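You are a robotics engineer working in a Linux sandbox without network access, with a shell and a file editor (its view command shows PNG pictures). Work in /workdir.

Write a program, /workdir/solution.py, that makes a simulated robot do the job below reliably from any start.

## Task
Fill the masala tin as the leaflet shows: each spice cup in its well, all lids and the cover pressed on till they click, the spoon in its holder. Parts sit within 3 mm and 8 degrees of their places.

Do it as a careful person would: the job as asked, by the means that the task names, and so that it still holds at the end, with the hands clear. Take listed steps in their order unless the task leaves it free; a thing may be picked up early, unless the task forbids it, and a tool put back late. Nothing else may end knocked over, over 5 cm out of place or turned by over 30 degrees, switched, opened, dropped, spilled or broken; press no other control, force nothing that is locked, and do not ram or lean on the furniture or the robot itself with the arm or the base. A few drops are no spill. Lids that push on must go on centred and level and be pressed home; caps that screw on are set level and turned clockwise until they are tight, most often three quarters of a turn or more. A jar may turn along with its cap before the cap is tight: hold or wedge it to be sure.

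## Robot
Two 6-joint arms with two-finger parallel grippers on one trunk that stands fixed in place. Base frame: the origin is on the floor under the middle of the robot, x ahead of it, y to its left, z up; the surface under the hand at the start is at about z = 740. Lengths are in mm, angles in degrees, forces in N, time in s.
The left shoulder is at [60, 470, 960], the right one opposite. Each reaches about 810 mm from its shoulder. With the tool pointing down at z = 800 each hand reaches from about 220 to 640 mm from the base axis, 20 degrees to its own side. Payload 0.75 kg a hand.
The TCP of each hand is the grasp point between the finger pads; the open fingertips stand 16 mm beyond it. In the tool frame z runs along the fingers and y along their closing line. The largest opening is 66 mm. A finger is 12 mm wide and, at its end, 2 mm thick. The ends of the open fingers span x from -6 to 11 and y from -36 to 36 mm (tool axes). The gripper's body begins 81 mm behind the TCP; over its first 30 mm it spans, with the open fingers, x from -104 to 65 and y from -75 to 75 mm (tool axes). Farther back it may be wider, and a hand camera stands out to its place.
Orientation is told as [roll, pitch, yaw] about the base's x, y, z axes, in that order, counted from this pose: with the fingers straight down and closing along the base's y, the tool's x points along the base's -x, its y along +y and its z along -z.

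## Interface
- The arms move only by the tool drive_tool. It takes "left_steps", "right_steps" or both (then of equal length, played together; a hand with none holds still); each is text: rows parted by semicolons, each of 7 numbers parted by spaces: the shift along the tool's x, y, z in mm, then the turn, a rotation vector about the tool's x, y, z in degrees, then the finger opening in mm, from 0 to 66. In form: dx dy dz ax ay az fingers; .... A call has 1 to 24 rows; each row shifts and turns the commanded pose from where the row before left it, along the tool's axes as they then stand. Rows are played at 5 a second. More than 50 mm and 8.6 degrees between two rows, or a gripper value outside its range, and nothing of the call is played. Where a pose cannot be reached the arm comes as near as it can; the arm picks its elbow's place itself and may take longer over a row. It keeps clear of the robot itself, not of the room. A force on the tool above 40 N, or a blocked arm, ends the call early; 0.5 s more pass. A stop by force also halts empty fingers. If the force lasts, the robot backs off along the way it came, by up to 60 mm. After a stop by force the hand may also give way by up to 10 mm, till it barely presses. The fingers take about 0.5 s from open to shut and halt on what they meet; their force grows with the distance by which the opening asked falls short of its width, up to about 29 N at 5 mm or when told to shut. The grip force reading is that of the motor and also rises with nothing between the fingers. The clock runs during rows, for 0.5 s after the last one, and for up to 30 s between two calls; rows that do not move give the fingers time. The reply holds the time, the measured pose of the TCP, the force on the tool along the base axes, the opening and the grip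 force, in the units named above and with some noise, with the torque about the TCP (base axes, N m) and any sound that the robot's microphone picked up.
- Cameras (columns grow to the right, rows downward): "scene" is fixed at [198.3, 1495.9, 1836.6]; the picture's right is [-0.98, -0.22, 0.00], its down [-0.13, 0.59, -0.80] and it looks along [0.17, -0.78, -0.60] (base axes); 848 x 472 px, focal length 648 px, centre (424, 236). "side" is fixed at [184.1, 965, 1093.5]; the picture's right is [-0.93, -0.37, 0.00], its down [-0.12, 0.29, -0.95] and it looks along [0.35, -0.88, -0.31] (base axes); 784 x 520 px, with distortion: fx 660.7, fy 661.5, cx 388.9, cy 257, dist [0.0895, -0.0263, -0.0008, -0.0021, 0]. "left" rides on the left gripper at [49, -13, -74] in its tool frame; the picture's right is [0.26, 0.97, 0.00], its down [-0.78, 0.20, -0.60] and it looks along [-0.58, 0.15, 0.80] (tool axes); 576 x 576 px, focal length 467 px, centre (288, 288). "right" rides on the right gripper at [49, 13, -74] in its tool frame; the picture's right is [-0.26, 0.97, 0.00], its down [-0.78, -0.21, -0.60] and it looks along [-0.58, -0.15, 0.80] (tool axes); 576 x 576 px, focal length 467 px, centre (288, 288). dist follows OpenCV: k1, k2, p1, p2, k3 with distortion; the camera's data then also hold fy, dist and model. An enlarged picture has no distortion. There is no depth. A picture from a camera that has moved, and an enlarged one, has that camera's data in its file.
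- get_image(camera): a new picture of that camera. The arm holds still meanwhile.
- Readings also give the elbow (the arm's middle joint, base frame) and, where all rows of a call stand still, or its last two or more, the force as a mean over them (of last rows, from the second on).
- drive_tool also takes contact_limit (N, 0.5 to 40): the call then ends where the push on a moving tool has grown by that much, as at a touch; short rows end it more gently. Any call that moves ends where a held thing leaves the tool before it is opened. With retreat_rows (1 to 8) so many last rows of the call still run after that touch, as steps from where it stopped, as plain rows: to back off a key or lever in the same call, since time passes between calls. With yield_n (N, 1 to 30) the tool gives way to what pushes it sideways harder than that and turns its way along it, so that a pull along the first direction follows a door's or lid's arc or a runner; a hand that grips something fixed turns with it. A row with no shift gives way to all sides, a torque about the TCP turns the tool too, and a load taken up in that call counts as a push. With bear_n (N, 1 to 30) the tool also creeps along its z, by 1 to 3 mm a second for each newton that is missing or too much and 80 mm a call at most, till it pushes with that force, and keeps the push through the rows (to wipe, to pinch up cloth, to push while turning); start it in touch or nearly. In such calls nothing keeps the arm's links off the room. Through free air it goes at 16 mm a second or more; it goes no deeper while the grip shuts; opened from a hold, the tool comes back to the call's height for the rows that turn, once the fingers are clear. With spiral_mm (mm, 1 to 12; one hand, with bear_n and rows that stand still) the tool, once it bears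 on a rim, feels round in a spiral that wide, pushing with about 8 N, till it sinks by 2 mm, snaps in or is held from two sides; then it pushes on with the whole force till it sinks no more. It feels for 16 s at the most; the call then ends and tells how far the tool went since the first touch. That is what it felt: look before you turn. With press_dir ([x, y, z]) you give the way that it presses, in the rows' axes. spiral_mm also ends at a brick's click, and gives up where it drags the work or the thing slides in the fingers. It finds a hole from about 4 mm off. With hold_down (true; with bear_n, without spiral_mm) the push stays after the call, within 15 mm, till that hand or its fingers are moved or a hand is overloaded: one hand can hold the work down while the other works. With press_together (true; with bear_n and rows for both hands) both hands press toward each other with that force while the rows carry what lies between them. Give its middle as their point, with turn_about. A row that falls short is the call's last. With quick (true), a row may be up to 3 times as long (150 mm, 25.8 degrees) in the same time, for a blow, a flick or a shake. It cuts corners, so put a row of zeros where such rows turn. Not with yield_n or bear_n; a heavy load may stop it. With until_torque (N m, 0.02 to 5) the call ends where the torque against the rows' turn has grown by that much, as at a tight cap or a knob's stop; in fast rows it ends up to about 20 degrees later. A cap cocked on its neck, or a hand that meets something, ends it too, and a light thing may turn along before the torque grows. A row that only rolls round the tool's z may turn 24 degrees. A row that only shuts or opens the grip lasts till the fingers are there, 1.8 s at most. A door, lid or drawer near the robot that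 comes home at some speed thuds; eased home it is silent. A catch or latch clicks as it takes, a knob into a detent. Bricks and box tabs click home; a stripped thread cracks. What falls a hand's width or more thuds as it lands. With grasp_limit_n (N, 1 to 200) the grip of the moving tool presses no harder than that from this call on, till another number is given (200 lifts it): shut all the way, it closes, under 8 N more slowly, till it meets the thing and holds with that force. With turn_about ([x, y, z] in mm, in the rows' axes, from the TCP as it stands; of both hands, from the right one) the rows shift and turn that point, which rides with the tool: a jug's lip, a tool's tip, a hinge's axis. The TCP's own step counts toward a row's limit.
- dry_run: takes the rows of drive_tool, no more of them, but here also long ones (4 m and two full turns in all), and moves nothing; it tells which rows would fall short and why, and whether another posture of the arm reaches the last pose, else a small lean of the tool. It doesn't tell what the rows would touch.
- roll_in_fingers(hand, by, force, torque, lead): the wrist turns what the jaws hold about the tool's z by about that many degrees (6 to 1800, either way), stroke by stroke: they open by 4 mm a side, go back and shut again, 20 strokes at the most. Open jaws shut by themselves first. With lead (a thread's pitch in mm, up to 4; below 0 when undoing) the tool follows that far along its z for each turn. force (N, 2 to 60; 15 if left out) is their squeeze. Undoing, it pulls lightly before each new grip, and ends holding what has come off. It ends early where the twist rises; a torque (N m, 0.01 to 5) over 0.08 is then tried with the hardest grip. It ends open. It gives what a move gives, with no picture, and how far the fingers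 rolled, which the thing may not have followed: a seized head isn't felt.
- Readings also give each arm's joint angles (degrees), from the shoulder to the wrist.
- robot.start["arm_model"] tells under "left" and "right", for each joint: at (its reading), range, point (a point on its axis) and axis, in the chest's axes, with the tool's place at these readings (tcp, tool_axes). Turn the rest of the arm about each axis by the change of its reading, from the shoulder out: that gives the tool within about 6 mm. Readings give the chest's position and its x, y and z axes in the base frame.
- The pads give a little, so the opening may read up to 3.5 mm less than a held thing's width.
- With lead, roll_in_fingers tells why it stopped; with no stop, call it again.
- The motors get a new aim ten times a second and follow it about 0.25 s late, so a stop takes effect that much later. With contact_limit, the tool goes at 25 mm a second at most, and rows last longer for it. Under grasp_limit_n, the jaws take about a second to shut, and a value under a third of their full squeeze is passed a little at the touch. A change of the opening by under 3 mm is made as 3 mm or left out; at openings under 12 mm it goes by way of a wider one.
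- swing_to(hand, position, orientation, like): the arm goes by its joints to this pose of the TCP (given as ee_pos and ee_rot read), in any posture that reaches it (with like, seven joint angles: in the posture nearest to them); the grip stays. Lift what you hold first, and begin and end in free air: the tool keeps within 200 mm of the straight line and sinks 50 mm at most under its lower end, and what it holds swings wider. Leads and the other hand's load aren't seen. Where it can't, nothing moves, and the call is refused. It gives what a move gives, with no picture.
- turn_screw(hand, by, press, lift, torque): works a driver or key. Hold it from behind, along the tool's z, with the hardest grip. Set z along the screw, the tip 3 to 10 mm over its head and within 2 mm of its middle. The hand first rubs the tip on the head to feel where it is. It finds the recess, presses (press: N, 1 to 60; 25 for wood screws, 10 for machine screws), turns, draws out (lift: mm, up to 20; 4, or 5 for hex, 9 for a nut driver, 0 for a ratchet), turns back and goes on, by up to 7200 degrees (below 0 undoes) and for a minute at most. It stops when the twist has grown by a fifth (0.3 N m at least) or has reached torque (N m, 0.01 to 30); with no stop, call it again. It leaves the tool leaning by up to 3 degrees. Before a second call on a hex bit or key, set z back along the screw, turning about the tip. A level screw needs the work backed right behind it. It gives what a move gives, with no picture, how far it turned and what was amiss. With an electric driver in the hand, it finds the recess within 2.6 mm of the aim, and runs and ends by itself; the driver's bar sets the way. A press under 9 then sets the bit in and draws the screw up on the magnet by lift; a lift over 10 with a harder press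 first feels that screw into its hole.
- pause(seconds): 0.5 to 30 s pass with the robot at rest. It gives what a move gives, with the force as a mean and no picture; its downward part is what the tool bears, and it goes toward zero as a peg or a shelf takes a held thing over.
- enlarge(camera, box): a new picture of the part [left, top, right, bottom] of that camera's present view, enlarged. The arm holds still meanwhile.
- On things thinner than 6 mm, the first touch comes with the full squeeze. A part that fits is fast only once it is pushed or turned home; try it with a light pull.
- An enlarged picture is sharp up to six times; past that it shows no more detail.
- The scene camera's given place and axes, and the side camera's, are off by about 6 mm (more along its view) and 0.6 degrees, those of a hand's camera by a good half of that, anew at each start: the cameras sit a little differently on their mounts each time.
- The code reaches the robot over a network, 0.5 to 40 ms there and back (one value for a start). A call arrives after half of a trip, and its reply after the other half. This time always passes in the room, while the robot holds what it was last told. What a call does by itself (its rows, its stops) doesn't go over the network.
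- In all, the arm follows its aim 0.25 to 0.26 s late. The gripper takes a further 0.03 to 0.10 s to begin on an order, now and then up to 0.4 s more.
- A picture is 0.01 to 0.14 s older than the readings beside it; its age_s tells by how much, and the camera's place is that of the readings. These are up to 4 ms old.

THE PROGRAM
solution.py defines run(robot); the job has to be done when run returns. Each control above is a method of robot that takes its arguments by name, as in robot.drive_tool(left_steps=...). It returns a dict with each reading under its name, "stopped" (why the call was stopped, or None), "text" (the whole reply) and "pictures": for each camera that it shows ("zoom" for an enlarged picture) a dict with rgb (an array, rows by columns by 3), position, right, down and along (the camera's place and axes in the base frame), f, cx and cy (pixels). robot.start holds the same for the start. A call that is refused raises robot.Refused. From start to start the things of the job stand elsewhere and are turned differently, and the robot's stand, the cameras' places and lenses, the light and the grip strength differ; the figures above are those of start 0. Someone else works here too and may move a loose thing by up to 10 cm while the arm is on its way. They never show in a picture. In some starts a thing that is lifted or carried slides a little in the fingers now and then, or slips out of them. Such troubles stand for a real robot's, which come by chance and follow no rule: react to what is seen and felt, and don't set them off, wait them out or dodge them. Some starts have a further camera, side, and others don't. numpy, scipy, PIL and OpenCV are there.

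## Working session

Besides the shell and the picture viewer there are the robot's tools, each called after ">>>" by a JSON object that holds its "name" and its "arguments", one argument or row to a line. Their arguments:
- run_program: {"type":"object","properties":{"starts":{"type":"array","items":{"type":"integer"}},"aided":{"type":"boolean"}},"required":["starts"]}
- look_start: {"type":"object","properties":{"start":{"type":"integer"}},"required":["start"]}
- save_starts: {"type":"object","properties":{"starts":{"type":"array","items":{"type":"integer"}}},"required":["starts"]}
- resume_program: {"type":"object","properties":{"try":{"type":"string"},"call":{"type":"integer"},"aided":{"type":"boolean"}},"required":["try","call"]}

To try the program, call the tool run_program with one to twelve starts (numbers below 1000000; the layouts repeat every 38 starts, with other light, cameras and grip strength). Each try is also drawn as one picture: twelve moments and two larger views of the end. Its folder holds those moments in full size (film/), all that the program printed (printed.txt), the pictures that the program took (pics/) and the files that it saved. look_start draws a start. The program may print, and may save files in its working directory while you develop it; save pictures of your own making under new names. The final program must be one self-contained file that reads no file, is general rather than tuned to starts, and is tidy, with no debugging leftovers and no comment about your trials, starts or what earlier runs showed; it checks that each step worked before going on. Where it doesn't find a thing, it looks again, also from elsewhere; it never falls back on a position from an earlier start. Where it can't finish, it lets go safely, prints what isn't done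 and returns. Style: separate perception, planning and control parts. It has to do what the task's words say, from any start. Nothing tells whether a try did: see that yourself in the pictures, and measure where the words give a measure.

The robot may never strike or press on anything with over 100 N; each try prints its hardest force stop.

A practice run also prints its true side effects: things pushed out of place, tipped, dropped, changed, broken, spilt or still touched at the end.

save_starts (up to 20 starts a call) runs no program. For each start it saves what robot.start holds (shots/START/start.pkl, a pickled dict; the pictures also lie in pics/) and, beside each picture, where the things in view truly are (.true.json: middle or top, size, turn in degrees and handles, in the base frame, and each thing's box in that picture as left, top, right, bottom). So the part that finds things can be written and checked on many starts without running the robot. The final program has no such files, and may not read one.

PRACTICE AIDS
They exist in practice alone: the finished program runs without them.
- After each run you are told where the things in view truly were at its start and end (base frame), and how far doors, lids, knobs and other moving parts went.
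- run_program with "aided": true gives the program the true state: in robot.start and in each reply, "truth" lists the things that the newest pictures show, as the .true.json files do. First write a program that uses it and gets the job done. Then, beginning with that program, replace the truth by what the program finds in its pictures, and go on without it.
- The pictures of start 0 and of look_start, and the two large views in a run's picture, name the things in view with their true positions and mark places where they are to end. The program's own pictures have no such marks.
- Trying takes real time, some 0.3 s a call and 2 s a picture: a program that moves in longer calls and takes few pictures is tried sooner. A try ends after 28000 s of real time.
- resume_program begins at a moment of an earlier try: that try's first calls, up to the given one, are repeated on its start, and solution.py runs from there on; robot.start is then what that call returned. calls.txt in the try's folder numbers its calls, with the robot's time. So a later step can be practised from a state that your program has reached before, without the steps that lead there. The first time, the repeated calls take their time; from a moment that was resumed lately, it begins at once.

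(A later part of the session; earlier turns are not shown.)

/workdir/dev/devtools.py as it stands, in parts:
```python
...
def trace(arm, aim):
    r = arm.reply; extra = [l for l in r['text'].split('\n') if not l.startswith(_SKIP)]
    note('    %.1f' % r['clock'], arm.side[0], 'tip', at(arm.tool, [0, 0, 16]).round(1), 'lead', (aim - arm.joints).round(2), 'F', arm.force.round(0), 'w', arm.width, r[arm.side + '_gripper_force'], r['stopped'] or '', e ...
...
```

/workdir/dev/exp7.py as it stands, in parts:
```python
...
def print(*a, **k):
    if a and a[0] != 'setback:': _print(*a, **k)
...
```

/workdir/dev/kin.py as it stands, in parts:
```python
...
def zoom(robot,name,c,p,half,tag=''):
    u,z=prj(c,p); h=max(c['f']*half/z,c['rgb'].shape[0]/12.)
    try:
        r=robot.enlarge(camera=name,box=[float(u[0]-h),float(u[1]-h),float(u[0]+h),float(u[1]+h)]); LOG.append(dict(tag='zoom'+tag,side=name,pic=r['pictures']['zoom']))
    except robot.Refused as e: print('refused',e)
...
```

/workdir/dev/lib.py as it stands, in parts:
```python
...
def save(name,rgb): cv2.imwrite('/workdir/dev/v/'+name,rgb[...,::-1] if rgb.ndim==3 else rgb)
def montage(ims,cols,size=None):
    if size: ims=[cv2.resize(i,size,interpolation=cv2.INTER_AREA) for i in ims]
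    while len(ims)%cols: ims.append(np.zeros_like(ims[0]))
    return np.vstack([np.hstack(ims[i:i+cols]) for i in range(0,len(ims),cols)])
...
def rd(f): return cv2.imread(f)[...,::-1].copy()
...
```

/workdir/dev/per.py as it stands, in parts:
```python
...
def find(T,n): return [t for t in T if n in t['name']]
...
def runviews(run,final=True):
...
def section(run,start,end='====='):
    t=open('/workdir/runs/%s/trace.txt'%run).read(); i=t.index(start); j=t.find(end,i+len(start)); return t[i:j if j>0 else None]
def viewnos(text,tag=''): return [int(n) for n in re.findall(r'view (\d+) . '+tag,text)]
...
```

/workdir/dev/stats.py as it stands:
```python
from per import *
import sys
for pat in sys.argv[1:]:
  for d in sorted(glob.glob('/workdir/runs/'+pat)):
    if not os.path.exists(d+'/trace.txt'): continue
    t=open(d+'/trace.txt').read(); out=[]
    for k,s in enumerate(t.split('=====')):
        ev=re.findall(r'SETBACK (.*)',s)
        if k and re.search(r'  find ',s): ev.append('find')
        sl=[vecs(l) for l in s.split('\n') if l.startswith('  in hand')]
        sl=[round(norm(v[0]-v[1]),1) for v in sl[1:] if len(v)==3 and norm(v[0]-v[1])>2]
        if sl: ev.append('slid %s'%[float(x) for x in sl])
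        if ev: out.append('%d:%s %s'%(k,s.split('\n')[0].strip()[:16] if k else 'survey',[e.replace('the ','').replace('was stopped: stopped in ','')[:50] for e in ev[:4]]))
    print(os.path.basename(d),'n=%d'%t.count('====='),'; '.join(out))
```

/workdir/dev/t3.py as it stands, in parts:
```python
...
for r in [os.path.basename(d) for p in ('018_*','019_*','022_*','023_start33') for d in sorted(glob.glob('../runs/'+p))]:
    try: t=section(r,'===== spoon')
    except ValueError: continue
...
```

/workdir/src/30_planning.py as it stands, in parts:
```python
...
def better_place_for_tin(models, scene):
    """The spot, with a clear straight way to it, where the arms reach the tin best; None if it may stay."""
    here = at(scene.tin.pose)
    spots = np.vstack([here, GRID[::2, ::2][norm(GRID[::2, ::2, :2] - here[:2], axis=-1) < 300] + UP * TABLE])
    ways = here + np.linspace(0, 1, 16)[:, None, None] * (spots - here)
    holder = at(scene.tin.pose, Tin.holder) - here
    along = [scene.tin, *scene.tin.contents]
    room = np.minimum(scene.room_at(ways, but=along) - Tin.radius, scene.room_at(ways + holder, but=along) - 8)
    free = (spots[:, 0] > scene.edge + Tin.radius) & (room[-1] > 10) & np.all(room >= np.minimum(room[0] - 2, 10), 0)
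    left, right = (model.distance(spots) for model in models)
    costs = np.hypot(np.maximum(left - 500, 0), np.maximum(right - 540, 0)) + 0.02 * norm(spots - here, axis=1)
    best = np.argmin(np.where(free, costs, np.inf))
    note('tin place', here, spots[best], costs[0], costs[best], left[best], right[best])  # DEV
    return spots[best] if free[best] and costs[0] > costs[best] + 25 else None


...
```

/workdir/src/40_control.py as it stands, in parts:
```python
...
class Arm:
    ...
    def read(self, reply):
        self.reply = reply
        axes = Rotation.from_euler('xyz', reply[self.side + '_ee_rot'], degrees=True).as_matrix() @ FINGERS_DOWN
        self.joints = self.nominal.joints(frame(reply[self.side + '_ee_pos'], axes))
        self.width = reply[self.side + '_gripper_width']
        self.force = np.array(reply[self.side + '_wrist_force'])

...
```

>>> {"name": "run_program", "arguments": {
  "starts": [54,55,116,121,124,126,127,128,129,130,131,132],
  "aided": true
}}

```text
start 54: the program ran to its end; ended at 888 s after 589 calls; force stops 0; side effects: none; picture: runs/027_start54/film.png
truly, at the start (base frame, mm): round spice tin middle [527.0, 0.0, 772.0], turned -101.0 degrees; cardamom cup middle [413.0, 315.0, 766.0], turned -90.0 degrees; turmeric cup middle [297.0, 193.0, 766.0], turned -4.0 degrees; chilli cup middle [449.0, 490.0, 758.0], turned 51.0 degrees; rock salt cup middle [296.0, 464.0, 763.0], turned 8.0 degrees; mustard seed cup middle [413.0, 230.0, 766.0], turned -90.0 degrees; rose petal cup middle [493.0, 393.0, 766.0], turned -11.0 degrees; cumin cup middle [318.0, 356.0, 766.0], turned 136.0 degrees; brass spice spoon middle [581.0, 230.0, 787.0], turned -90.0 degrees; clear cup lid middle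 [497.0, 315.0, 759.0], turned 90.0 degrees; clear cup lid middle [494.0, 182.0, 759.0], turned 164.0 degrees; clear cup lid middle [581.0, 400.0, 759.0], turned 90.0 degrees; clear cup lid middle [740.0, 341.0, 751.0], turned 5.0 degrees; clear cup lid middle [286.0, -156.0, 758.0], turned -147.0 degrees; clear cup lid middle [348.0, -285.0, 759.0], turned 91.0 degrees; clear cup lid middle [425.0, -429.0, 752.0], turned -12.0 degrees
truly, at the end (base frame, mm): round spice tin middle [346.0, 13.0, 772.0], turned -96.0 degrees; cardamom cup middle [347.0, 26.0, 762.0], turned -89.0 degrees; turmeric cup middle [372.0, -31.0, 762.0], turned 93.0 degrees; chilli cup middle [408.0, 20.0, 762.0], turned -74.0 degrees; rock salt cup middle [384.0, 75.0, 762.0], turned -158.0 degrees; mustard seed cup middle [323.0, 82.0, 762.0], turned 106.0 degrees; rose petal cup middle [286.0, 33.0, 762.0], turned -68.0 degrees; cumin cup middle [311.0, -24.0, 762.0], turned 171.0 degrees; brass spice spoon middle [334.0, -89.0, 787.0], turned -96.0 degrees; clear cup lid middle [323.0, 82.0, 785.0], turned 39.0 degrees; clear cup lid middle [286.0, 33.0, 785.0], turned -139.0 degrees; clear cup lid middle [384.0, 75.0, 785.0], turned 22.0 degrees; clear cup lid middle [408.0, 20.0, 785.0], turned -14.0 degrees; clear cup lid middle [347.0, 26.0, 785.0], turned 144.0 degrees; clear cup lid middle [372.0, -31.0, 785.0], turned 168.0 degrees; clear cup lid middle [311.0, -24.0, 785.0], turned -44.0 degrees
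setback: the left arm was stopped: stopped in row 4 (left hand): the held thing left the tool; the commanded pose is now the measured one
setback: the left arm was stopped: stopped in row 6 (left hand): the held thing left the tool; the commanded pose is now the measured one
The tin is filled and closed.

start 55: the program ran to its end; ended at 661 s after 509 calls; force stops 0; side effects: none; picture: runs/027_start55/film.png
truly, at the start (base frame, mm): round spice tin middle [455.0, -84.0, 772.0], turned -106.0 degrees; cardamom cup middle [496.0, 216.0, 766.0], turned -55.0 degrees; turmeric cup middle [329.0, 130.0, 766.0], turned -90.0 degrees; chilli cup middle [394.0, 378.0, 758.0], turned -127.0 degrees; rock salt cup middle [300.0, 374.0, 758.0], turned 171.0 degrees; mustard seed cup middle [413.0, 130.0, 766.0], turned -90.0 degrees; rose petal cup middle [329.0, 215.0, 766.0], turned -90.0 degrees; cumin cup middle [413.0, 300.0, 766.0], turned -90.0 degrees; brass spice spoon middle [581.0, 130.0, 787.0], turned -90.0 degrees; clear cup lid middle [522.0, 388.0, 751.0], turned 76.0 degrees; clear cup lid middle [497.0, 130.0, 759.0], turned 90.0 degrees; clear cup lid middle [628.0, 316.0, 757.0], turned 177.0 degrees; clear cup lid middle [614.0, 210.0, 759.0], turned 155.0 degrees; clear cup lid middle [329.0, -290.0, 759.0], turned 90.0 degrees; clear cup lid middle [545.0, -533.0, 751.0], turned 104.0 degrees; clear cup lid middle [306.0, -457.0, 759.0], turned 87.0 degrees
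truly, at the end (base frame, mm): round spice tin middle [344.0, -38.0, 772.0], turned -106.0 degrees; cardamom cup middle [348.0, -25.0, 762.0], turned -113.0 degrees; turmeric cup middle [363.0, -85.0, 762.0], turned 94.0 degrees; chilli cup middle [407.0, -43.0, 762.0], turned 71.0 degrees; rock salt cup middle [393.0, 17.0, 762.0], turned 44.0 degrees; mustard seed cup middle [334.0, 35.0, 762.0], turned 142.0 degrees; rose petal cup middle [289.0, -8.0, 762.0], turned -116.0 degrees; cumin cup middle [303.0, -67.0, 762.0], turned -110.0 degrees; brass spice spoon middle [315.0, -136.0, 787.0], turned -106.0 degrees; clear cup lid middle [289.0, -8.0, 785.0], turned 57.0 degrees; clear cup lid middle [393.0, 17.0, 785.0], turned 72.0 degrees; clear cup lid middle [348.0, -25.0, 785.0], turned 95.0 degrees; clear cup lid middle [334.0, 35.0, 785.0], turned 85.0 degrees; clear cup lid middle [363.0, -85.0, 785.0], turned 111.0 degrees; clear cup lid middle [303.0, -67.0, 785.0], turned 66.0 degrees; clear cup lid middle [407.0, -43.0, 785.0], turned -138.0 degrees
setback: the rock salt cup is no longer under the hand
The tin is filled and closed.

start 116: the program ran to its end; ended at 666 s after 517 calls; force stops 0; side effects: none; picture: runs/027_start116/film.png
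truly, at the start (base frame, mm): round spice tin middle [493.0, 21.0, 772.0], turned -79.0 degrees; cardamom cup middle [413.0, 315.0, 766.0], turned -90.0 degrees; turmeric cup middle [318.0, 173.0, 764.0], turned 85.0 degrees; chilli cup middle [313.0, 401.0, 766.0], turned 47.0 degrees; rock salt cup middle [372.0, 500.0, 758.0], turned -145.0 degrees; mustard seed cup middle [413.0, 230.0, 766.0], turned -90.0 degrees; rose petal cup middle [340.0, 302.0, 766.0], turned 165.0 degrees; cumin cup middle [413.0, 400.0, 766.0], turned -90.0 degrees; brass spice spoon middle [581.0, 230.0, 787.0], turned -90.0 degrees; clear cup lid middle [503.0, 503.0, 751.0], turned -152.0 degrees; clear cup lid middle [490.0, 244.0, 759.0], turned -104.0 degrees; clear cup lid middle [617.0, 419.0, 759.0], turned -105.0 degrees; clear cup lid middle [731.0, 338.0, 751.0], turned 106.0 degrees; clear cup lid middle [327.0, -172.0, 759.0], turned -149.0 degrees; clear cup lid middle [327.0, -439.0, 751.0], turned 91.0 degrees; clear cup lid middle [300.0, -354.0, 759.0], turned 151.0 degrees
truly, at the end (base frame, mm): round spice tin middle [353.0, 12.0, 772.0], turned -78.0 degrees; cardamom cup middle [350.0, 26.0, 762.0], turned -86.0 degrees; turmeric cup middle [391.0, -22.0, 762.0], turned 126.0 degrees; chilli cup middle [411.0, 37.0, 762.0], turned -131.0 degrees; rock salt cup middle [370.0, 83.0, 762.0], turned 35.0 degrees; mustard seed cup middle [309.0, 71.0, 762.0], turned 118.0 degrees; rose petal cup middle [290.0, 12.0, 762.0], turned 152.0 degrees; cumin cup middle [331.0, -34.0, 762.0], turned -14.0 degrees; brass spice spoon middle [374.0, -88.0, 787.0], turned -79.0 degrees; clear cup lid middle [370.0, 83.0, 785.0], turned -174.0 degrees; clear cup lid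 middle [309.0, 71.0, 785.0], turned -168.0 degrees; clear cup lid middle [350.0, 26.0, 785.0], turned 162.0 degrees; clear cup lid middle [411.0, 37.0, 785.0], turned 94.0 degrees; clear cup lid middle [331.0, -34.0, 785.0], turned -122.0 degrees; clear cup lid middle [290.0, 12.0, 785.0], turned 109.0 degrees; clear cup lid middle [391.0, -22.0, 785.0], turned -95.0 degrees
The tin is filled and closed.

start 121: the program ran to its end; ended at 693 s after 540 calls; force stops 0; side effects: none; picture: runs/027_start121/film.png
truly, at the start (base frame, mm): round spice tin middle [416.0, 67.0, 772.0], turned -178.0 degrees; cardamom cup middle [413.0, 315.0, 766.0], turned -90.0 degrees; turmeric cup middle [340.0, 256.0, 766.0], turned -96.0 degrees; chilli cup middle [497.0, 400.0, 766.0], turned -90.0 degrees; rock salt cup middle [388.0, 452.0, 765.0], turned 56.0 degrees; mustard seed cup middle [413.0, 230.0, 766.0], turned -90.0 degrees; rose petal cup middle [331.0, 343.0, 766.0], turned 9.0 degrees; cumin cup middle [590.0, 500.0, 758.0], turned -39.0 degrees; brass spice spoon middle [581.0, 230.0, 787.0], turned -90.0 degrees; clear cup lid middle [497.0, 315.0, 759.0], turned 90.0 degrees; clear cup lid middle [497.0, 230.0, 759.0], turned 90.0 degrees; clear cup lid middle [610.0, 404.0, 759.0], turned 175.0 degrees; clear cup lid middle [704.0, 291.0, 751.0], turned 49.0 degrees; clear cup lid middle [301.0, -214.0, 759.0], turned -22.0 degrees; clear cup lid middle [312.0, -292.0, 759.0], turned 90.0 degrees; clear cup lid middle [319.0, -409.0, 759.0], turned -84.0 degrees
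truly, at the end (base frame, mm): round spice tin middle [354.0, -47.0, 772.0], turned 179.0 degrees; cardamom cup middle [367.0, -46.0, 762.0], turned -26.0 degrees; turmeric cup middle [313.0, -77.0, 762.0], turned -39.0 degrees; chilli cup middle [366.0, -108.0, 762.0], turned 92.0 degrees; rock salt cup middle [420.0, -79.0, 762.0], turned 98.0 degrees; mustard seed cup middle [421.0, -17.0, 762.0], turned 139.0 degrees; rose petal cup middle [368.0, 14.0, 762.0], turned -36.0 degrees; cumin cup middle [315.0, -15.0, 762.0], turned 129.0 degrees; brass spice spoon middle [251.0, -46.0, 787.0], turned 178.0 degrees; clear cup lid middle [421.0, -17.0, 785.0], turned -24.0 degrees; clear cup lid middle [367.0, -46.0, 785.0], turned -4.0 degrees; clear cup lid middle [368.0, 14.0, 785.0], turned 124.0 degrees; clear cup lid middle [420.0, -79.0, 785.0], turned 12.0 degrees; clear cup lid middle [313.0, -77.0, 785.0], turned -43.0 degrees; clear cup lid middle [366.0, -108.0, 785.0], turned 145.0 degrees; clear cup lid middle [315.0, -15.0, 785.0], turned -104.0 degrees
The tin is filled and closed.

start 124: the program ran to its end; ended at 638 s after 492 calls; force stops 0; side effects: none; picture: runs/027_start124/film.png
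truly, at the start (base frame, mm): round spice tin middle [514.0, 26.0, 772.0], turned 104.0 degrees; cardamom cup middle [413.0, 315.0, 766.0], turned -90.0 degrees; turmeric cup middle [299.0, 239.0, 766.0], turned 114.0 degrees; chilli cup middle [544.0, 492.0, 758.0], turned -125.0 degrees; rock salt cup middle [321.0, 430.0, 766.0], turned 17.0 degrees; mustard seed cup middle [383.0, 220.0, 766.0], turned 1.0 degrees; rose petal cup middle [329.0, 315.0, 766.0], turned -90.0 degrees; cumin cup middle [437.0, 407.0, 766.0], turned 24.0 degrees; brass spice spoon middle [581.0, 230.0, 787.0], turned -90.0 degrees; clear cup lid middle [497.0, 315.0, 759.0], turned 90.0 degrees; clear cup lid middle [497.0, 230.0, 759.0], turned 90.0 degrees; clear cup lid middle [694.0, 338.0, 751.0], turned 98.0 degrees; clear cup lid middle [706.0, 425.0, 751.0], turned 99.0 degrees; clear cup lid middle [285.0, -176.0, 758.0], turned -98.0 degrees; clear cup lid middle [329.0, -275.0, 759.0], turned 90.0 degrees; clear cup lid middle [299.0, -413.0, 757.0], turned 94.0 degrees
truly, at the end (base frame, mm): round spice tin middle [343.0, 40.0, 772.0], turned 103.0 degrees; cardamom cup middle [347.0, 28.0, 762.0], turned -85.0 degrees; turmeric cup middle [305.0, 72.0, 762.0], turned 55.0 degrees; chilli cup middle [287.0, 13.0, 762.0], turned 93.0 degrees; rock salt cup middle [329.0, -32.0, 762.0], turned 88.0 degrees; mustard seed cup middle [390.0, -17.0, 762.0], turned 137.0 degrees; rose petal cup middle [407.0, 43.0, 762.0], turned 157.0 degrees; cumin cup middle [364.0, 86.0, 762.0], turned -34.0 degrees; brass spice spoon middle [319.0, 141.0, 787.0], turned 103.0 degrees; clear cup lid middle [364.0, 86.0, 785.0], turned 53.0 degrees; clear cup lid middle [305.0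, 72.0, 785.0], turned 41.0 degrees; clear cup lid middle [407.0, 43.0, 785.0], turned 85.0 degrees; clear cup lid middle [287.0, 13.0, 785.0], turned -98.0 degrees; clear cup lid middle [347.0, 28.0, 785.0], turned -163.0 degrees; clear cup lid middle [329.0, -32.0, 785.0], turned 130.0 degrees; clear cup lid middle [390.0, -17.0, 785.0], turned -96.0 degrees
The tin is filled and closed.

start 126: the program ran to its end; ended at 657 s after 502 calls; force stops 0; side effects: none; picture: runs/027_start126/film.png
truly, at the start (base frame, mm): round spice tin middle [471.0, -84.0, 772.0], turned -91.0 degrees; cardamom cup middle [413.0, 215.0, 766.0], turned -90.0 degrees; turmeric cup middle [282.0, 112.0, 764.0], turned 141.0 degrees; chilli cup middle [409.0, 298.0, 766.0], turned -23.0 degrees; rock salt cup middle [317.0, 337.0, 766.0], turned -99.0 degrees; mustard seed cup middle [413.0, 130.0, 766.0], turned -90.0 degrees; rose petal cup middle [507.0, 403.0, 758.0], turned 145.0 degrees; cumin cup middle [334.0, 206.0, 766.0], turned 22.0 degrees; brass spice spoon middle [581.0, 130.0, 787.0], turned -90.0 degrees; clear cup lid middle [497.0, 215.0, 759.0], turned 90.0 degrees; clear cup lid middle [497.0, 130.0, 759.0], turned 90.0 degrees; clear cup lid middle [718.0, 266.0, 751.0], turned -171.0 degrees; clear cup lid middle [596.0, 211.0, 759.0], turned 28.0 degrees; clear cup lid middle [464.0, -240.0, 758.0], turned 177.0 degrees; clear cup lid middle [365.0, -385.0, 759.0], turned 96.0 degrees; clear cup lid middle [286.0, -333.0, 758.0], turned 92.0 degrees
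truly, at the end (base frame, mm): round spice tin middle [346.0, -42.0, 772.0], turned -93.0 degrees; cardamom cup middle [347.0, -30.0, 762.0], turned -69.0 degrees; turmeric cup middle [374.0, -84.0, 762.0], turned -149.0 degrees; chilli cup middle [408.0, -32.0, 762.0], turned -136.0 degrees; rock salt cup middle [381.0, 23.0, 762.0], turned 135.0 degrees; mustard seed cup middle [319.0, 27.0, 762.0], turned 180.0 degrees; rose petal cup middle [286.0, -26.0, 762.0], turned 65.0 degrees; cumin cup middle [313.0, -81.0, 762.0], turned 7.0 degrees; brass spice spoon middle [340.0, -145.0, 787.0], turned -91.0 degrees; clear cup lid middle [286.0, -26.0, 785.0], turned 49.0 degrees; clear cup lid middle [381.0, 23.0, 785.0], turned -14.0 degrees; clear cup lid middle [347.0, -30.0, 785.0], turned 44.0 degrees; clear cup lid middle [319.0, 27.0, 785.0], turned -139.0 degrees; clear cup lid middle [313.0, -81.0, 785.0], turned 168.0 degrees; clear cup lid middle [374.0, -84.0, 785.0], turned 172.0 degrees; clear cup lid middle [408.0, -32.0, 785.0], turned -104.0 degrees
The tin is filled and closed.

start 127: the program ran to its end; ended at 674 s after 515 calls; force stops 0; side effects: none; picture: runs/027_start127/film.png
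truly, at the start (base frame, mm): round spice tin middle [471.0, -1.0, 772.0], turned -89.0 degrees; cardamom cup middle [450.0, 497.0, 758.0], turned 53.0 degrees; turmeric cup middle [314.0, 168.0, 763.0], turned 115.0 degrees; chilli cup middle [390.0, 315.0, 766.0], turned -16.0 degrees; rock salt cup middle [329.0, 400.0, 766.0], turned -90.0 degrees; mustard seed cup middle [413.0, 230.0, 766.0], turned -90.0 degrees; rose petal cup middle [305.0, 309.0, 766.0], turned 158.0 degrees; cumin cup middle [584.0, 507.0, 758.0], turned 79.0 degrees; brass spice spoon middle [581.0, 230.0, 787.0], turned -90.0 degrees; clear cup lid middle [497.0, 315.0, 759.0], turned 90.0 degrees; clear cup lid middle [498.0, 187.0, 759.0], turned -165.0 degrees; clear cup lid middle [705.0, 389.0, 751.0], turned -14.0 degrees; clear cup lid middle [616.0, 293.0, 759.0], turned -120.0 degrees; clear cup lid middle [310.0, -146.0, 759.0], turned -56.0 degrees; clear cup lid middle [299.0, -270.0, 759.0], turned -174.0 degrees; clear cup lid middle [315.0, -429.0, 755.0], turned -74.0 degrees
truly, at the end (base frame, mm): round spice tin middle [355.0, 12.0, 772.0], turned -89.0 degrees; cardamom cup middle [355.0, 26.0, 762.0], turned -64.0 degrees; turmeric cup middle [386.0, -27.0, 762.0], turned -64.0 degrees; chilli cup middle [416.0, 27.0, 762.0], turned -72.0 degrees; rock salt cup middle [384.0, 79.0, 762.0], turned 143.0 degrees; mustard seed cup middle [323.0, 78.0, 762.0], turned 144.0 degrees; rose petal cup middle [293.0, 23.0, 762.0], turned -171.0 degrees; cumin cup middle [325.0, -29.0, 762.0], turned -12.0 degrees; brass spice spoon middle [357.0, -91.0, 787.0], turned -88.0 degrees; clear cup lid middle [384.0, 79.0, 785.0], turned 41.0 degrees; clear cup lid middle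 [323.0, 78.0, 785.0], turned 121.0 degrees; clear cup lid middle [416.0, 27.0, 785.0], turned -31.0 degrees; clear cup lid middle [355.0, 26.0, 785.0], turned 168.0 degrees; clear cup lid middle [325.0, -29.0, 785.0], turned -60.0 degrees; clear cup lid middle [293.0, 23.0, 785.0], turned 143.0 degrees; clear cup lid middle [386.0, -27.0, 785.0], turned 86.0 degrees
The tin is filled and closed.

start 128: the program ran to its end; ended at 661 s after 500 calls; force stops 0; side effects: none; picture: runs/027_start128/film.png
truly, at the start (base frame, mm): round spice tin middle [497.0, 34.0, 772.0], turned -83.0 degrees; cardamom cup middle [305.0, 454.0, 764.0], turned 12.0 degrees; turmeric cup middle [305.0, 222.0, 766.0], turned -141.0 degrees; chilli cup middle [478.0, 496.0, 758.0], turned -84.0 degrees; rock salt cup middle [329.0, 320.0, 766.0], turned 71.0 degrees; mustard seed cup middle [413.0, 230.0, 766.0], turned -90.0 degrees; rose petal cup middle [394.0, 506.0, 758.0], turned 63.0 degrees; cumin cup middle [584.0, 496.0, 758.0], turned -6.0 degrees; brass spice spoon middle [581.0, 230.0, 787.0], turned -90.0 degrees; clear cup lid middle [416.0, 371.0, 759.0], turned -123.0 degrees; clear cup lid middle [497.0, 230.0, 759.0], turned 90.0 degrees; clear cup lid middle [589.0, 296.0, 759.0], turned -97.0 degrees; clear cup lid middle [733.0, 331.0, 751.0], turned 135.0 degrees; clear cup lid middle [279.0, -186.0, 756.0], turned -47.0 degrees; clear cup lid middle [286.0, -309.0, 758.0], turned -96.0 degrees; clear cup lid middle [288.0, -433.0, 751.0], turned 0.0 degrees
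truly, at the end (base frame, mm): round spice tin middle [349.0, 14.0, 772.0], turned -82.0 degrees; cardamom cup middle [347.0, 26.0, 762.0], turned -59.0 degrees; turmeric cup middle [386.0, -22.0, 762.0], turned -40.0 degrees; chilli cup middle [408.0, 35.0, 762.0], turned 171.0 degrees; rock salt cup middle [369.0, 84.0, 762.0], turned -62.0 degrees; mustard seed cup middle [309.0, 76.0, 762.0], turned 118.0 degrees; rose petal cup middle [287.0, 18.0, 762.0], turned -2.0 degrees; cumin cup middle [323.0, -30.0, 762.0], turned 107.0 degrees; brass spice spoon middle [364.0, -88.0, 787.0], turned -82.0 degrees; clear cup lid middle [369.0, 84.0, 785.0], turned 135.0 degrees; clear cup lid middle [347.0, 26.0, 785.0], turned 88.0 degrees; clear cup lid middle [309.0, 76.0, 785.0], turned 160.0 degrees; clear cup lid middle [287.0, 18.0, 785.0], turned -1.0 degrees; clear cup lid middle [323.0, -30.0, 785.0], turned -159.0 degrees; clear cup lid middle [408.0, 35.0, 785.0], turned 70.0 degrees; clear cup lid middle [386.0, -22.0, 785.0], turned 134.0 degrees
The tin is filled and closed.

start 129: the program ran to its end; ended at 703 s after 552 calls; force stops 0; side effects: none; picture: runs/027_start129/film.png
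truly, at the start (base frame, mm): round spice tin middle [522.0, -14.0, 772.0], turned 6.0 degrees; cardamom cup middle [585.0, 498.0, 758.0], turned 36.0 degrees; turmeric cup middle [297.0, 217.0, 766.0], turned 156.0 degrees; chilli cup middle [493.0, 429.0, 766.0], turned 132.0 degrees; rock salt cup middle [330.0, 305.0, 766.0], turned -150.0 degrees; mustard seed cup middle [413.0, 230.0, 766.0], turned -90.0 degrees; rose petal cup middle [387.0, 495.0, 758.0], turned 57.0 degrees; cumin cup middle [413.0, 314.0, 766.0], turned 101.0 degrees; brass spice spoon middle [581.0, 230.0, 787.0], turned -90.0 degrees; clear cup lid middle [497.0, 315.0, 759.0], turned 90.0 degrees; clear cup lid middle [487.0, 172.0, 756.0], turned 6.0 degrees; clear cup lid middle [581.0, 400.0, 759.0], turned 90.0 degrees; clear cup lid middle [718.0, 296.0, 751.0], turned 92.0 degrees; clear cup lid middle [314.0, -167.0, 759.0], turned 45.0 degrees; clear cup lid middle [295.0, -341.0, 759.0], turned -44.0 degrees; clear cup lid middle [315.0, -439.0, 751.0], turned -58.0 degrees
truly, at the end (base frame, mm): round spice tin middle [360.0, 27.0, 772.0], turned 2.0 degrees; cardamom cup middle [348.0, 26.0, 762.0], turned 2.0 degrees; turmeric cup middle [400.0, 59.0, 762.0], turned 27.0 degrees; chilli cup middle [345.0, 88.0, 762.0], turned 63.0 degrees; rock salt cup middle [293.0, 55.0, 762.0], turned 115.0 degrees; mustard seed cup middle [295.0, -7.0, 762.0], turned -176.0 degrees; rose petal cup middle [349.0, -35.0, 762.0], turned 161.0 degrees; cumin cup middle [402.0, -3.0, 762.0], turned 24.0 degrees; brass spice spoon middle [463.0, 30.0, 787.0], turned 2.0 degrees; clear cup lid middle [295.0, -7.0, 785.0], turned 168.0 degrees; clear cup lid middle [293.0, 55.0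, 785.0], turned -101.0 degrees; clear cup lid middle [345.0, 88.0, 785.0], turned 6.0 degrees; clear cup lid middle [348.0, 26.0, 785.0], turned 23.0 degrees; clear cup lid middle [349.0, -35.0, 785.0], turned 16.0 degrees; clear cup lid middle [402.0, -3.0, 785.0], turned 69.0 degrees; clear cup lid middle [400.0, 59.0, 785.0], turned 178.0 degrees
setback: the rock salt cup is no longer under the hand
The tin is filled and closed.

start 130: the program ran to its end; ended at 679 s after 515 calls; force stops 0; side effects: none; picture: runs/027_start130/film.png
truly, at the start (base frame, mm): round spice tin middle [527.0, 0.0, 772.0], turned -101.0 degrees; cardamom cup middle [413.0, 315.0, 766.0], turned -90.0 degrees; turmeric cup middle [297.0, 193.0, 766.0], turned -4.0 degrees; chilli cup middle [449.0, 490.0, 758.0], turned 51.0 degrees; rock salt cup middle [296.0, 464.0, 763.0], turned 8.0 degrees; mustard seed cup middle [413.0, 230.0, 766.0], turned -90.0 degrees; rose petal cup middle [493.0, 393.0, 766.0], turned -11.0 degrees; cumin cup middle [318.0, 356.0, 766.0], turned 136.0 degrees; brass spice spoon middle [581.0, 230.0, 787.0], turned -90.0 degrees; clear cup lid middle [497.0, 315.0, 759.0], turned 90.0 degrees; clear cup lid middle [494.0, 182.0, 759.0], turned 164.0 degrees; clear cup lid middle [581.0, 400.0, 759.0], turned 90.0 degrees; clear cup lid middle [740.0, 341.0, 751.0], turned 5.0 degrees; clear cup lid middle [286.0, -156.0, 758.0], turned -147.0 degrees; clear cup lid middle [348.0, -285.0, 759.0], turned 91.0 degrees; clear cup lid middle [425.0, -429.0, 752.0], turned -12.0 degrees
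truly, at the end (base frame, mm): round spice tin middle [347.0, 15.0, 772.0], turned -100.0 degrees; cardamom cup middle [349.0, 28.0, 762.0], turned -104.0 degrees; turmeric cup middle [370.0, -30.0, 762.0], turned -127.0 degrees; chilli cup middle [411.0, 17.0, 762.0], turned -89.0 degrees; rock salt cup middle [388.0, 74.0, 762.0], turned -170.0 degrees; mustard seed cup middle [327.0, 84.0, 762.0], turned 96.0 degrees; rose petal cup middle [289.0, 38.0, 762.0], turned -66.0 degrees; cumin cup middle [310.0, -19.0, 762.0], turned -169.0 degrees; brass spice spoon middle [330.0, -87.0, 787.0], turned -99.0 degrees; clear cup lid middle [327.0, 84.0, 785.0], turned 40.0 degrees; clear cup lid middle [349.0, 28.0, 785.0], turned 170.0 degrees; clear cup lid middle [388.0, 74.0, 785.0], turned 41.0 degrees; clear cup lid middle [411.0, 17.0, 785.0], turned -9.0 degrees; clear cup lid middle [370.0, -30.0, 785.0], turned 127.0 degrees; clear cup lid middle [289.0, 38.0, 785.0], turned 62.0 degrees; clear cup lid middle [310.0, -19.0, 785.0], turned -29.0 degrees
The tin is filled and closed.

start 131: the program ran to its end; ended at 680 s after 519 calls; force stops 0; side effects: none; picture: runs/027_start131/film.png
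truly, at the start (base frame, mm): round spice tin middle [455.0, -84.0, 772.0], turned -106.0 degrees; cardamom cup middle [496.0, 216.0, 766.0], turned -55.0 degrees; turmeric cup middle [329.0, 130.0, 766.0], turned -90.0 degrees; chilli cup middle [394.0, 378.0, 758.0], turned -127.0 degrees; rock salt cup middle [300.0, 374.0, 758.0], turned 171.0 degrees; mustard seed cup middle [413.0, 130.0, 766.0], turned -90.0 degrees; rose petal cup middle [329.0, 215.0, 766.0], turned -90.0 degrees; cumin cup middle [413.0, 300.0, 766.0], turned -90.0 degrees; brass spice spoon middle [581.0, 130.0, 787.0], turned -90.0 degrees; clear cup lid middle [522.0, 388.0, 751.0], turned 76.0 degrees; clear cup lid middle [497.0, 130.0, 759.0], turned 90.0 degrees; clear cup lid middle [628.0, 316.0, 757.0], turned 177.0 degrees; clear cup lid middle [614.0, 210.0, 759.0], turned 155.0 degrees; clear cup lid middle [329.0, -290.0, 759.0], turned 90.0 degrees; clear cup lid middle [545.0, -533.0, 751.0], turned 104.0 degrees; clear cup lid middle [306.0, -457.0, 759.0], turned 87.0 degrees
truly, at the end (base frame, mm): round spice tin middle [351.0, -38.0, 772.0], turned -104.0 degrees; cardamom cup middle [354.0, -24.0, 762.0], turned -111.0 degrees; turmeric cup middle [371.0, -84.0, 762.0], turned 62.0 degrees; chilli cup middle [414.0, -39.0, 762.0], turned 24.0 degrees; rock salt cup middle [397.0, 20.0, 762.0], turned 40.0 degrees; mustard seed cup middle [337.0, 35.0, 762.0], turned 133.0 degrees; rose petal cup middle [294.0, -11.0, 762.0], turned -150.0 degrees; cumin cup middle [311.0, -69.0, 762.0], turned -132.0 degrees; brass spice spoon middle [326.0, -138.0, 787.0], turned -104.0 degrees; clear cup lid middle [294.0, -11.0, 785.0], turned 73.0 degrees; clear cup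 lid middle [397.0, 20.0, 785.0], turned 79.0 degrees; clear cup lid middle [354.0, -24.0, 785.0], turned 100.0 degrees; clear cup lid middle [337.0, 35.0, 785.0], turned 86.0 degrees; clear cup lid middle [371.0, -84.0, 785.0], turned 155.0 degrees; clear cup lid middle [311.0, -69.0, 785.0], turned 124.0 degrees; clear cup lid middle [414.0, -39.0, 785.0], turned -136.0 degrees
setback: the chilli cup is no longer under the hand
setback: the spoon is not home
setback: the spoon is not home
The tin is filled and closed.

start 132: the program ran to its end; ended at 635 s after 495 calls; force stops 0; side effects: none; picture: runs/027_start132/film.png
truly, at the start (base frame, mm): round spice tin middle [486.0, -24.0, 772.0], turned -85.0 degrees; cardamom cup middle [468.0, 349.0, 766.0], turned 39.0 degrees; turmeric cup middle [318.0, 141.0, 766.0], turned 14.0 degrees; chilli cup middle [490.0, 457.0, 758.0], turned 28.0 degrees; rock salt cup middle [329.0, 350.0, 766.0], turned -90.0 degrees; mustard seed cup middle [413.0, 180.0, 766.0], turned -90.0 degrees; rose petal cup middle [366.0, 252.0, 766.0], turned 87.0 degrees; cumin cup middle [376.0, 457.0, 758.0], turned 3.0 degrees; brass spice spoon middle [581.0, 180.0, 787.0], turned -90.0 degrees; clear cup lid middle [497.0, 265.0, 759.0], turned 90.0 degrees; clear cup lid middle [488.0, 160.0, 759.0], turned -85.0 degrees; clear cup lid middle [581.0, 350.0, 759.0], turned 90.0 degrees; clear cup lid middle [698.0, 235.0, 751.0], turned -28.0 degrees; clear cup lid middle [319.0, -190.0, 757.0], turned -32.0 degrees; clear cup lid middle [323.0, -329.0, 759.0], turned 90.0 degrees; clear cup lid middle [311.0, -431.0, 759.0], turned 163.0 degrees
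truly, at the end (base frame, mm): round spice tin middle [345.0, -14.0, 772.0], turned -83.0 degrees; cardamom cup middle [344.0, 0.0, 762.0], turned -38.0 degrees; turmeric cup middle [380.0, -50.0, 762.0], turned 66.0 degrees; chilli cup middle [405.0, 7.0, 762.0], turned -55.0 degrees; rock salt cup middle [369.0, 56.0, 762.0], turned 141.0 degrees; mustard seed cup middle [306.0, 48.0, 762.0], turned 149.0 degrees; rose petal cup middle [282.0, -8.0, 762.0], turned 40.0 degrees; cumin cup middle [319.0, -57.0, 762.0], turned 35.0 degrees; brass spice spoon middle [357.0, -117.0, 787.0], turned -82.0 degrees; clear cup lid middle [369.0, 56.0, 785.0], turned -45.0 degrees; clear cup lid middle [306.0, 48.0, 785.0], turned -130.0 degrees; clear cup lid middle [282.0, -8.0, 785.0], turned 46.0 degrees; clear cup lid middle [344.0, 0.0, 785.0], turned -93.0 degrees; clear cup lid middle [319.0, -57.0, 785.0], turned -50.0 degrees; clear cup lid middle [380.0, -50.0, 785.0], turned 165.0 degrees; clear cup lid middle [405.0, 7.0, 785.0], turned -30.0 degrees
The tin is filled and closed.
```

```bash
cd /workdir/dev; python stats.py '027_*' | cut -c1-300; python drift.py '027*'; cat > retry.py <<'E'
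from per import *
import sys
for pat in sys.argv[1:]:
  for d in sorted(glob.glob('/workdir/runs/'+pat)):
    t=open(d+'/trace.txt').read()
    print(os.path.basename(d)[9:].ljust(6),''.join(str(min(9,s.count('  lowered'))) for s in t.split('=====')[1:]),end=' | ')
  print()
E
python retry.py '025*' '027*'; python - <<'E'
from per import *
for run,k in [('027_start131','===== spoon')]:
    s=section(run,k); print(run); print('\n'.join(l[:150].replace('np.float64','') for l in s.split('\n') if not l.startswith(('    ','tin place'))))
    V=runviews(run)
    for i in viewnos(s):
        T=V.rec[i]['truth']; sp=find(T,'spoon'); tn=find(T,'round'); print(i,sp and (sp[0]['centre'],sp[0]['yaw'],sp[0]['tilt']),tn and tn[0]['yaw'])
E
```

```text
027_start116 n=16 16:spoon 0 ['find', 'slid [2.2]']
027_start121 n=16 
027_start124 n=16 
027_start126 n=16 
027_start127 n=16 
027_start128 n=16 5:cumin cup 6 ['slid [2.7]']; 6:rose petal cup 5 ['slid [6.7]']
027_start129 n=16 2:rock salt cup 3 ['rock salt cup is no longer under hand', 'find']; 13:lid 5 ['slid [2.4]']
027_start130 n=16 
027_start131 n=16 3:chilli cup 2 ['chilli cup is no longer under hand', 'find']; 16:spoon 0 ['spoon is not home', 'spoon is not home']
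027_start132 n=16 
027_start54 n=16 5:cumin cup 6 ['left arm row 4 (left hand): held thing left tool; ', 'left arm row 6 (left hand): held thing left tool; ', 'find']; 6:rose petal cup 5 ['slid [2.2]']
027_start55 n=16 2:rock salt cup 3 ['rock salt cup is no longer under hand', 'find']
116  l-0.1 l+0.1 l+0.0 l-0.0 l-0.1 l+0.1 l+0.1 l+0.0 l+0.0 l-0.1 r-0.1 r+0.0 r+0.1 l-0.0 r+0.2 l+0.1
121  l-0.0 l+0.0 l+0.0 l-0.1 l-0.0 l+0.0 l-0.0 l-0.1 l-0.2 r-0.1 r+0.0 r+0.0 l+0.1 l-0.2 r-0.1 l+0.1
124  l+0.3 l+0.0 l-0.1 l-0.0 l-0.1 l-0.1 l-0.1 r-0.1 r+0.0 l-0.2 l+0.0 l+0.0 l-0.1 r-0.1 r+0.0 l-0.2
126  l-0.1 l-0.0 l-0.2 l-0.1 l-0.0 l+0.3 l-0.1 l-0.2 l-0.1 r-0.1 r-0.2 r+0.2 l+0.1 l-0.0 r+0.0 l-0.1
127  l+0.0 l-0.0 l-0.1 l-0.1 l+0.0 l+0.0 l-0.0 l-0.1 l-0.1 l-0.2 r+0.1 r+0.0 r-0.2 l+0.1 r-0.2 l-0.1
128  l-0.1 l-0.0 l-0.1 l-0.2 l+0.1 l-0.0 l-0.0 l-0.0 l-0.0 r+0.1 r-0.1 r+0.1 l-0.0 l+0.1 r-0.1 l-0.1
129  l+0.1 l+0.1 l-0.2 l-0.0 l-0.0 l+0.1 l+0.2 l-0.2 l+0.2 l+0.1 r+0.1 r+0.0 r-0.1 l-0.1 r+0.0 l-0.1
130  l+0.0 l-0.1 l-0.1 l-0.1 l-0.1 l-0.1 l+0.1 l+0.1 l-0.0 l+0.1 r-0.2 r-0.1 r-0.0 l+0.0 r+0.0 l-0.1
131  l+0.1 l+0.1 l+0.1 l-0.1 l-0.0 l+0.0 l+0.2 l-0.0 l-0.1 r-0.2 r-0.1 r-0.2 l+0.1 l-0.0 r-0.2 l-0.1
132  l-0.1 l-0.1 l+0.1 l-0.1 l+0.0 l-0.1 l+0.1 l+0.1 l+0.0 r-0.1 r-0.1 r-0.1 l-0.1 l+0.1 r-0.2 l-0.2
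54   l+0.1 l+0.1 l-0.0 l-0.0 l+0.1* l+0.0 l+0.1 r-0.1 l+0.0 l-0.1 r-0.1 r+0.1 l+0.1 l-0.0 r+0.0 l+0.0
55   l-0.1 l+0.1 l+0.1 l-0.0 l+0.0 l-0.1 l-0.2 l-0.2 l-0.0 r-0.1 r+0.0 r-0.0 l-0.1 l+0.1 r+0.1 l+0.2
114    1111111111111111 | 115    1111111111111111 | 116    444311419 | 117    1111111111111111 | 118    1111111111111111 | 119    1111111111111111 | 120    1111111111111111 | 121    1121134421122112 | 122    1111111111111111 | 123    1111111111111113 | 124    1111111111111116 | 125    1111111111111111 | 
116    1111111111111111 | 121    1111121111111111 | 124    1111112111111111 | 126    1111111111111111 | 127    1111111111111111 | 128    1111111111111111 | 129    1111221111111121 | 130    1111111111111111 | 131    1111111111111111 | 132    1111111111111111 | 54     1111111111111111 | 55     1111111111111111 | 
027_start131
===== spoon 0
  view 136 l look_at<inspect<fetch<try_to_install
  locate spoon ((0.73), array([584.28, 135.22, 810.32]), (0.6))
pick spoon left 1.29 [ 24.89  56.65  48.71  29.02  63.37 -77.35] lean -28 (0.7, 8) True at [584.28 135.22 810.32] 1
  view 137 l grip<fetch<try_to_install<persist
  before grip 0.54 1.0 [-2.88  0.16  0.32] 1.0
  view 138 l check_load<lift<fetch<try_to_install
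  in hand 0.39 0.76 0.63 [2.83 0.   8.62] [ 0.07 -0.29  9.26] [0.42 0.8  0.  ]
place spoon [0.48] [0]
  view 139 l check_load<hover<set_down<fetch
  in hand 0.76 0.75 0.65 [ 0.07 -0.29  9.26] [-0.03 -0.15  9.09] [-0.21  0.14 -0.  ]
  tin 0.74 0.13 [356.85 -24.65 740.55] -103.6 0.1
  hover 33 [-17.47 -78.11 -61.92] 0.3
  view 140 l hover<set_down<fetch<try_to_install
  hover 33 [-0.02  0.59 -2.33] 0.3
  lowered [-0.4   0.98 -1.  ] [-6.7 11.3  2.1]
  view 141 l check_load<set_down<fetch<try_to_install
  in hand 0.32 0.34 0.39 [ 0.07 -0.29  9.26] [ 0.29 -0.29  9.25] [ 0.25  0.6  -0.  ]
  sunk [-0.86 -0.62  3.  ] 0.2
  view 142 l look_at<inspect<try_to_install<persist
  locate spoon ((0.6), array([ 328.95, -136.96,  812.35]), (2.1))
  tin 0.67 0.15 [356.3  -24.54 739.73] -103.6 0.3
confirm spoon [ 0.02 -0.11  0.31] 2.1 7.3
SETBACK the spoon is not home
  view 143 r look_at<inspect<fetch<try_to_install
  locate spoon ((0.58), array([ 329.39, -135.33,  813.12]), (0.5))
  tin 0.6 0.94 [356.93 -22.18 740.85] -103.5 0.5
confirm spoon [ 1.06 -0.45 -0.53] 0.7 0.7
  view 144 r look_at<inspect<try_to_install<persist
  locate spoon ((0.57), array([ 329.12, -135.47,  812.88]), (0.1))
  tin 0.59 0.94 [357.   -21.29 740.22] -102.3 0.4
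confirm spoon [ 2.   -3.1   0.04] 0.3 0.8
SETBACK the spoon is not home
  view 145 r look_at<inspect<fetch<try_to_install
  locate spoon ((0.57), array([ 329.57, -135.16,  812.76]), (0.1))
  tin 0.6 0.95 [357.04 -21.73 740.37] -103.4 0.4
confirm spoon [ 1.27 -0.36 -0.32] 0.4 0.9
  view 146 r look_at<inspect<try_to_install<persist
  locate spoon ((0.57), array([ 329.88, -134.92,  812.27]), (0.1))
  tin 0.6 0.94 [357.52 -21.27 740.63] -102.3 0.3
confirm spoon [ 1.32 -2.89 -0.82] 0.3 0.4

136 ([581.0, 130.0, 787.0], -90.0, 0) -104.0
137 ([581.0, 130.0, 787.0], -90.0, 0) -104.0
138 ([582.0, 130.0, 836.0], -89.0, 2) -104.0
139 ([344.0, -59.0, 881.0], -104.0, 1) -104.0
140 ([326.0, -138.0, 822.0], -104.0, 1) -104.0
141 ([326.0, -137.0, 790.0], -104.0, 1) -104.0
142 ([326.0, -138.0, 787.0], -104.0, 0) -104.0
143 ([326.0, -138.0, 787.0], -104.0, 0) -104.0
144 ([326.0, -138.0, 787.0], -104.0, 0) -104.0
145 ([326.0, -138.0, 787.0], -104.0, 0) -104.0
146 ([326.0, -138.0, 787.0], -104.0, 0) -104.0
```

View /workdir/runs/027_start130/film.png

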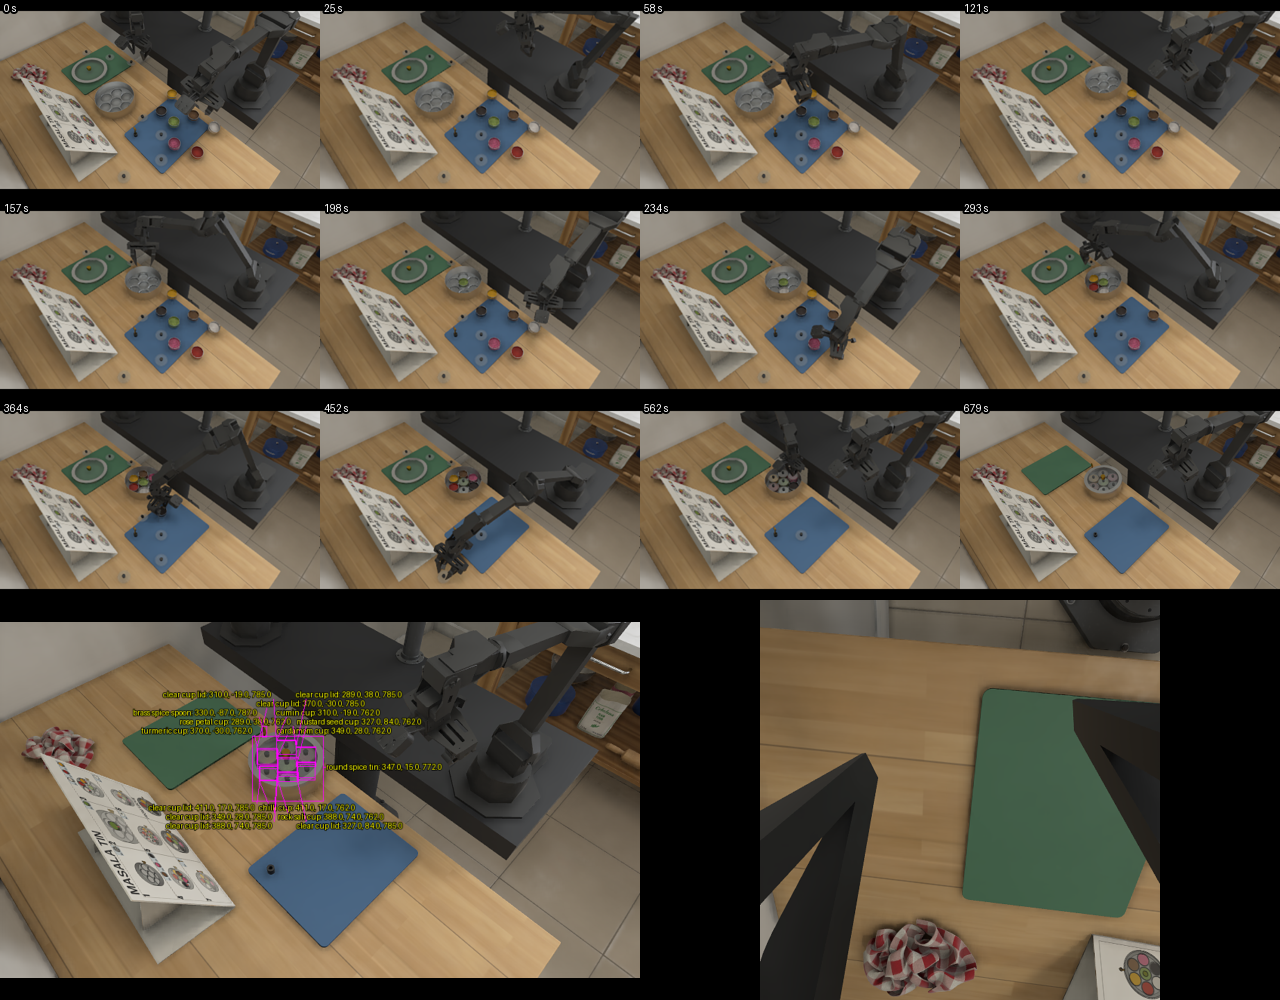

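View /workdir/start0/pics/000_scene.png

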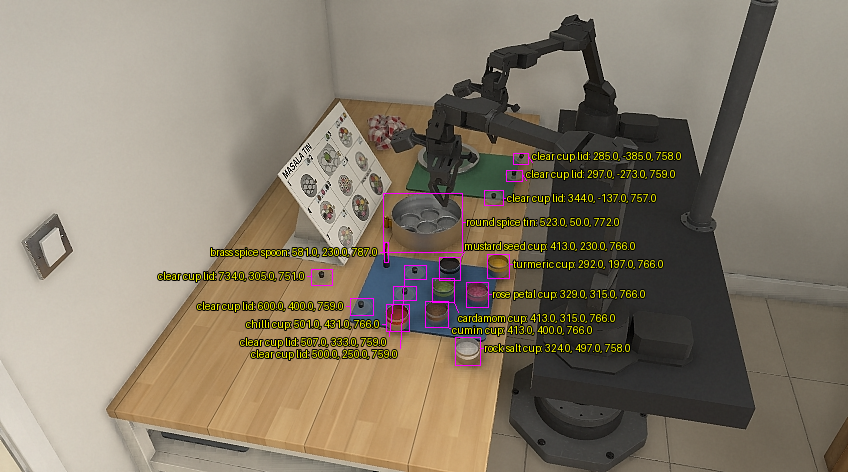

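```bash
cd /workdir; ls pics | head; ls runs/*/pics/*zoom*.png | head; ls dev/v | grep -i leaf
```

```text
runs/004_start0/pics/001_zoom.png
runs/004_start0/pics/002_zoom.png
runs/004_start0/pics/003_zoom.png
runs/004_start0/pics/004_zoom.png
runs/004_start0/pics/005_zoom.png
runs/004_start0/pics/006_zoom.png
runs/004_start0/pics/007_zoom.png
runs/004_start0/pics/008_zoom.png
runs/004_start0/pics/009_zoom.png
runs/005_start0/pics/067_zoom.png
```

```bash
cd /workdir/dev; ls ../runs | head -14 | tr '\n' ' '; python - <<'E'
from lib import *
fs=sorted(glob.glob('/workdir/runs/004_start0/pics/*zoom.png'))
print([rd(f).shape for f in fs])
save('z.png',montage([rd(f) for f in fs[:9]],3,(460,460)))
E
```

```text
002_start1 004_start0 005_start0 006_start0 006_start38 006_start76 007_start76 008_start76 009_start76 010_start76 011_start1 012_start10 012_start11 012_start21 [(521, 784, 3), (521, 784, 3), (521, 784, 3), (521, 784, 3), (521, 784, 3), (521, 784, 3), (521, 784, 3), (521, 784, 3), (472, 848, 3)]
```

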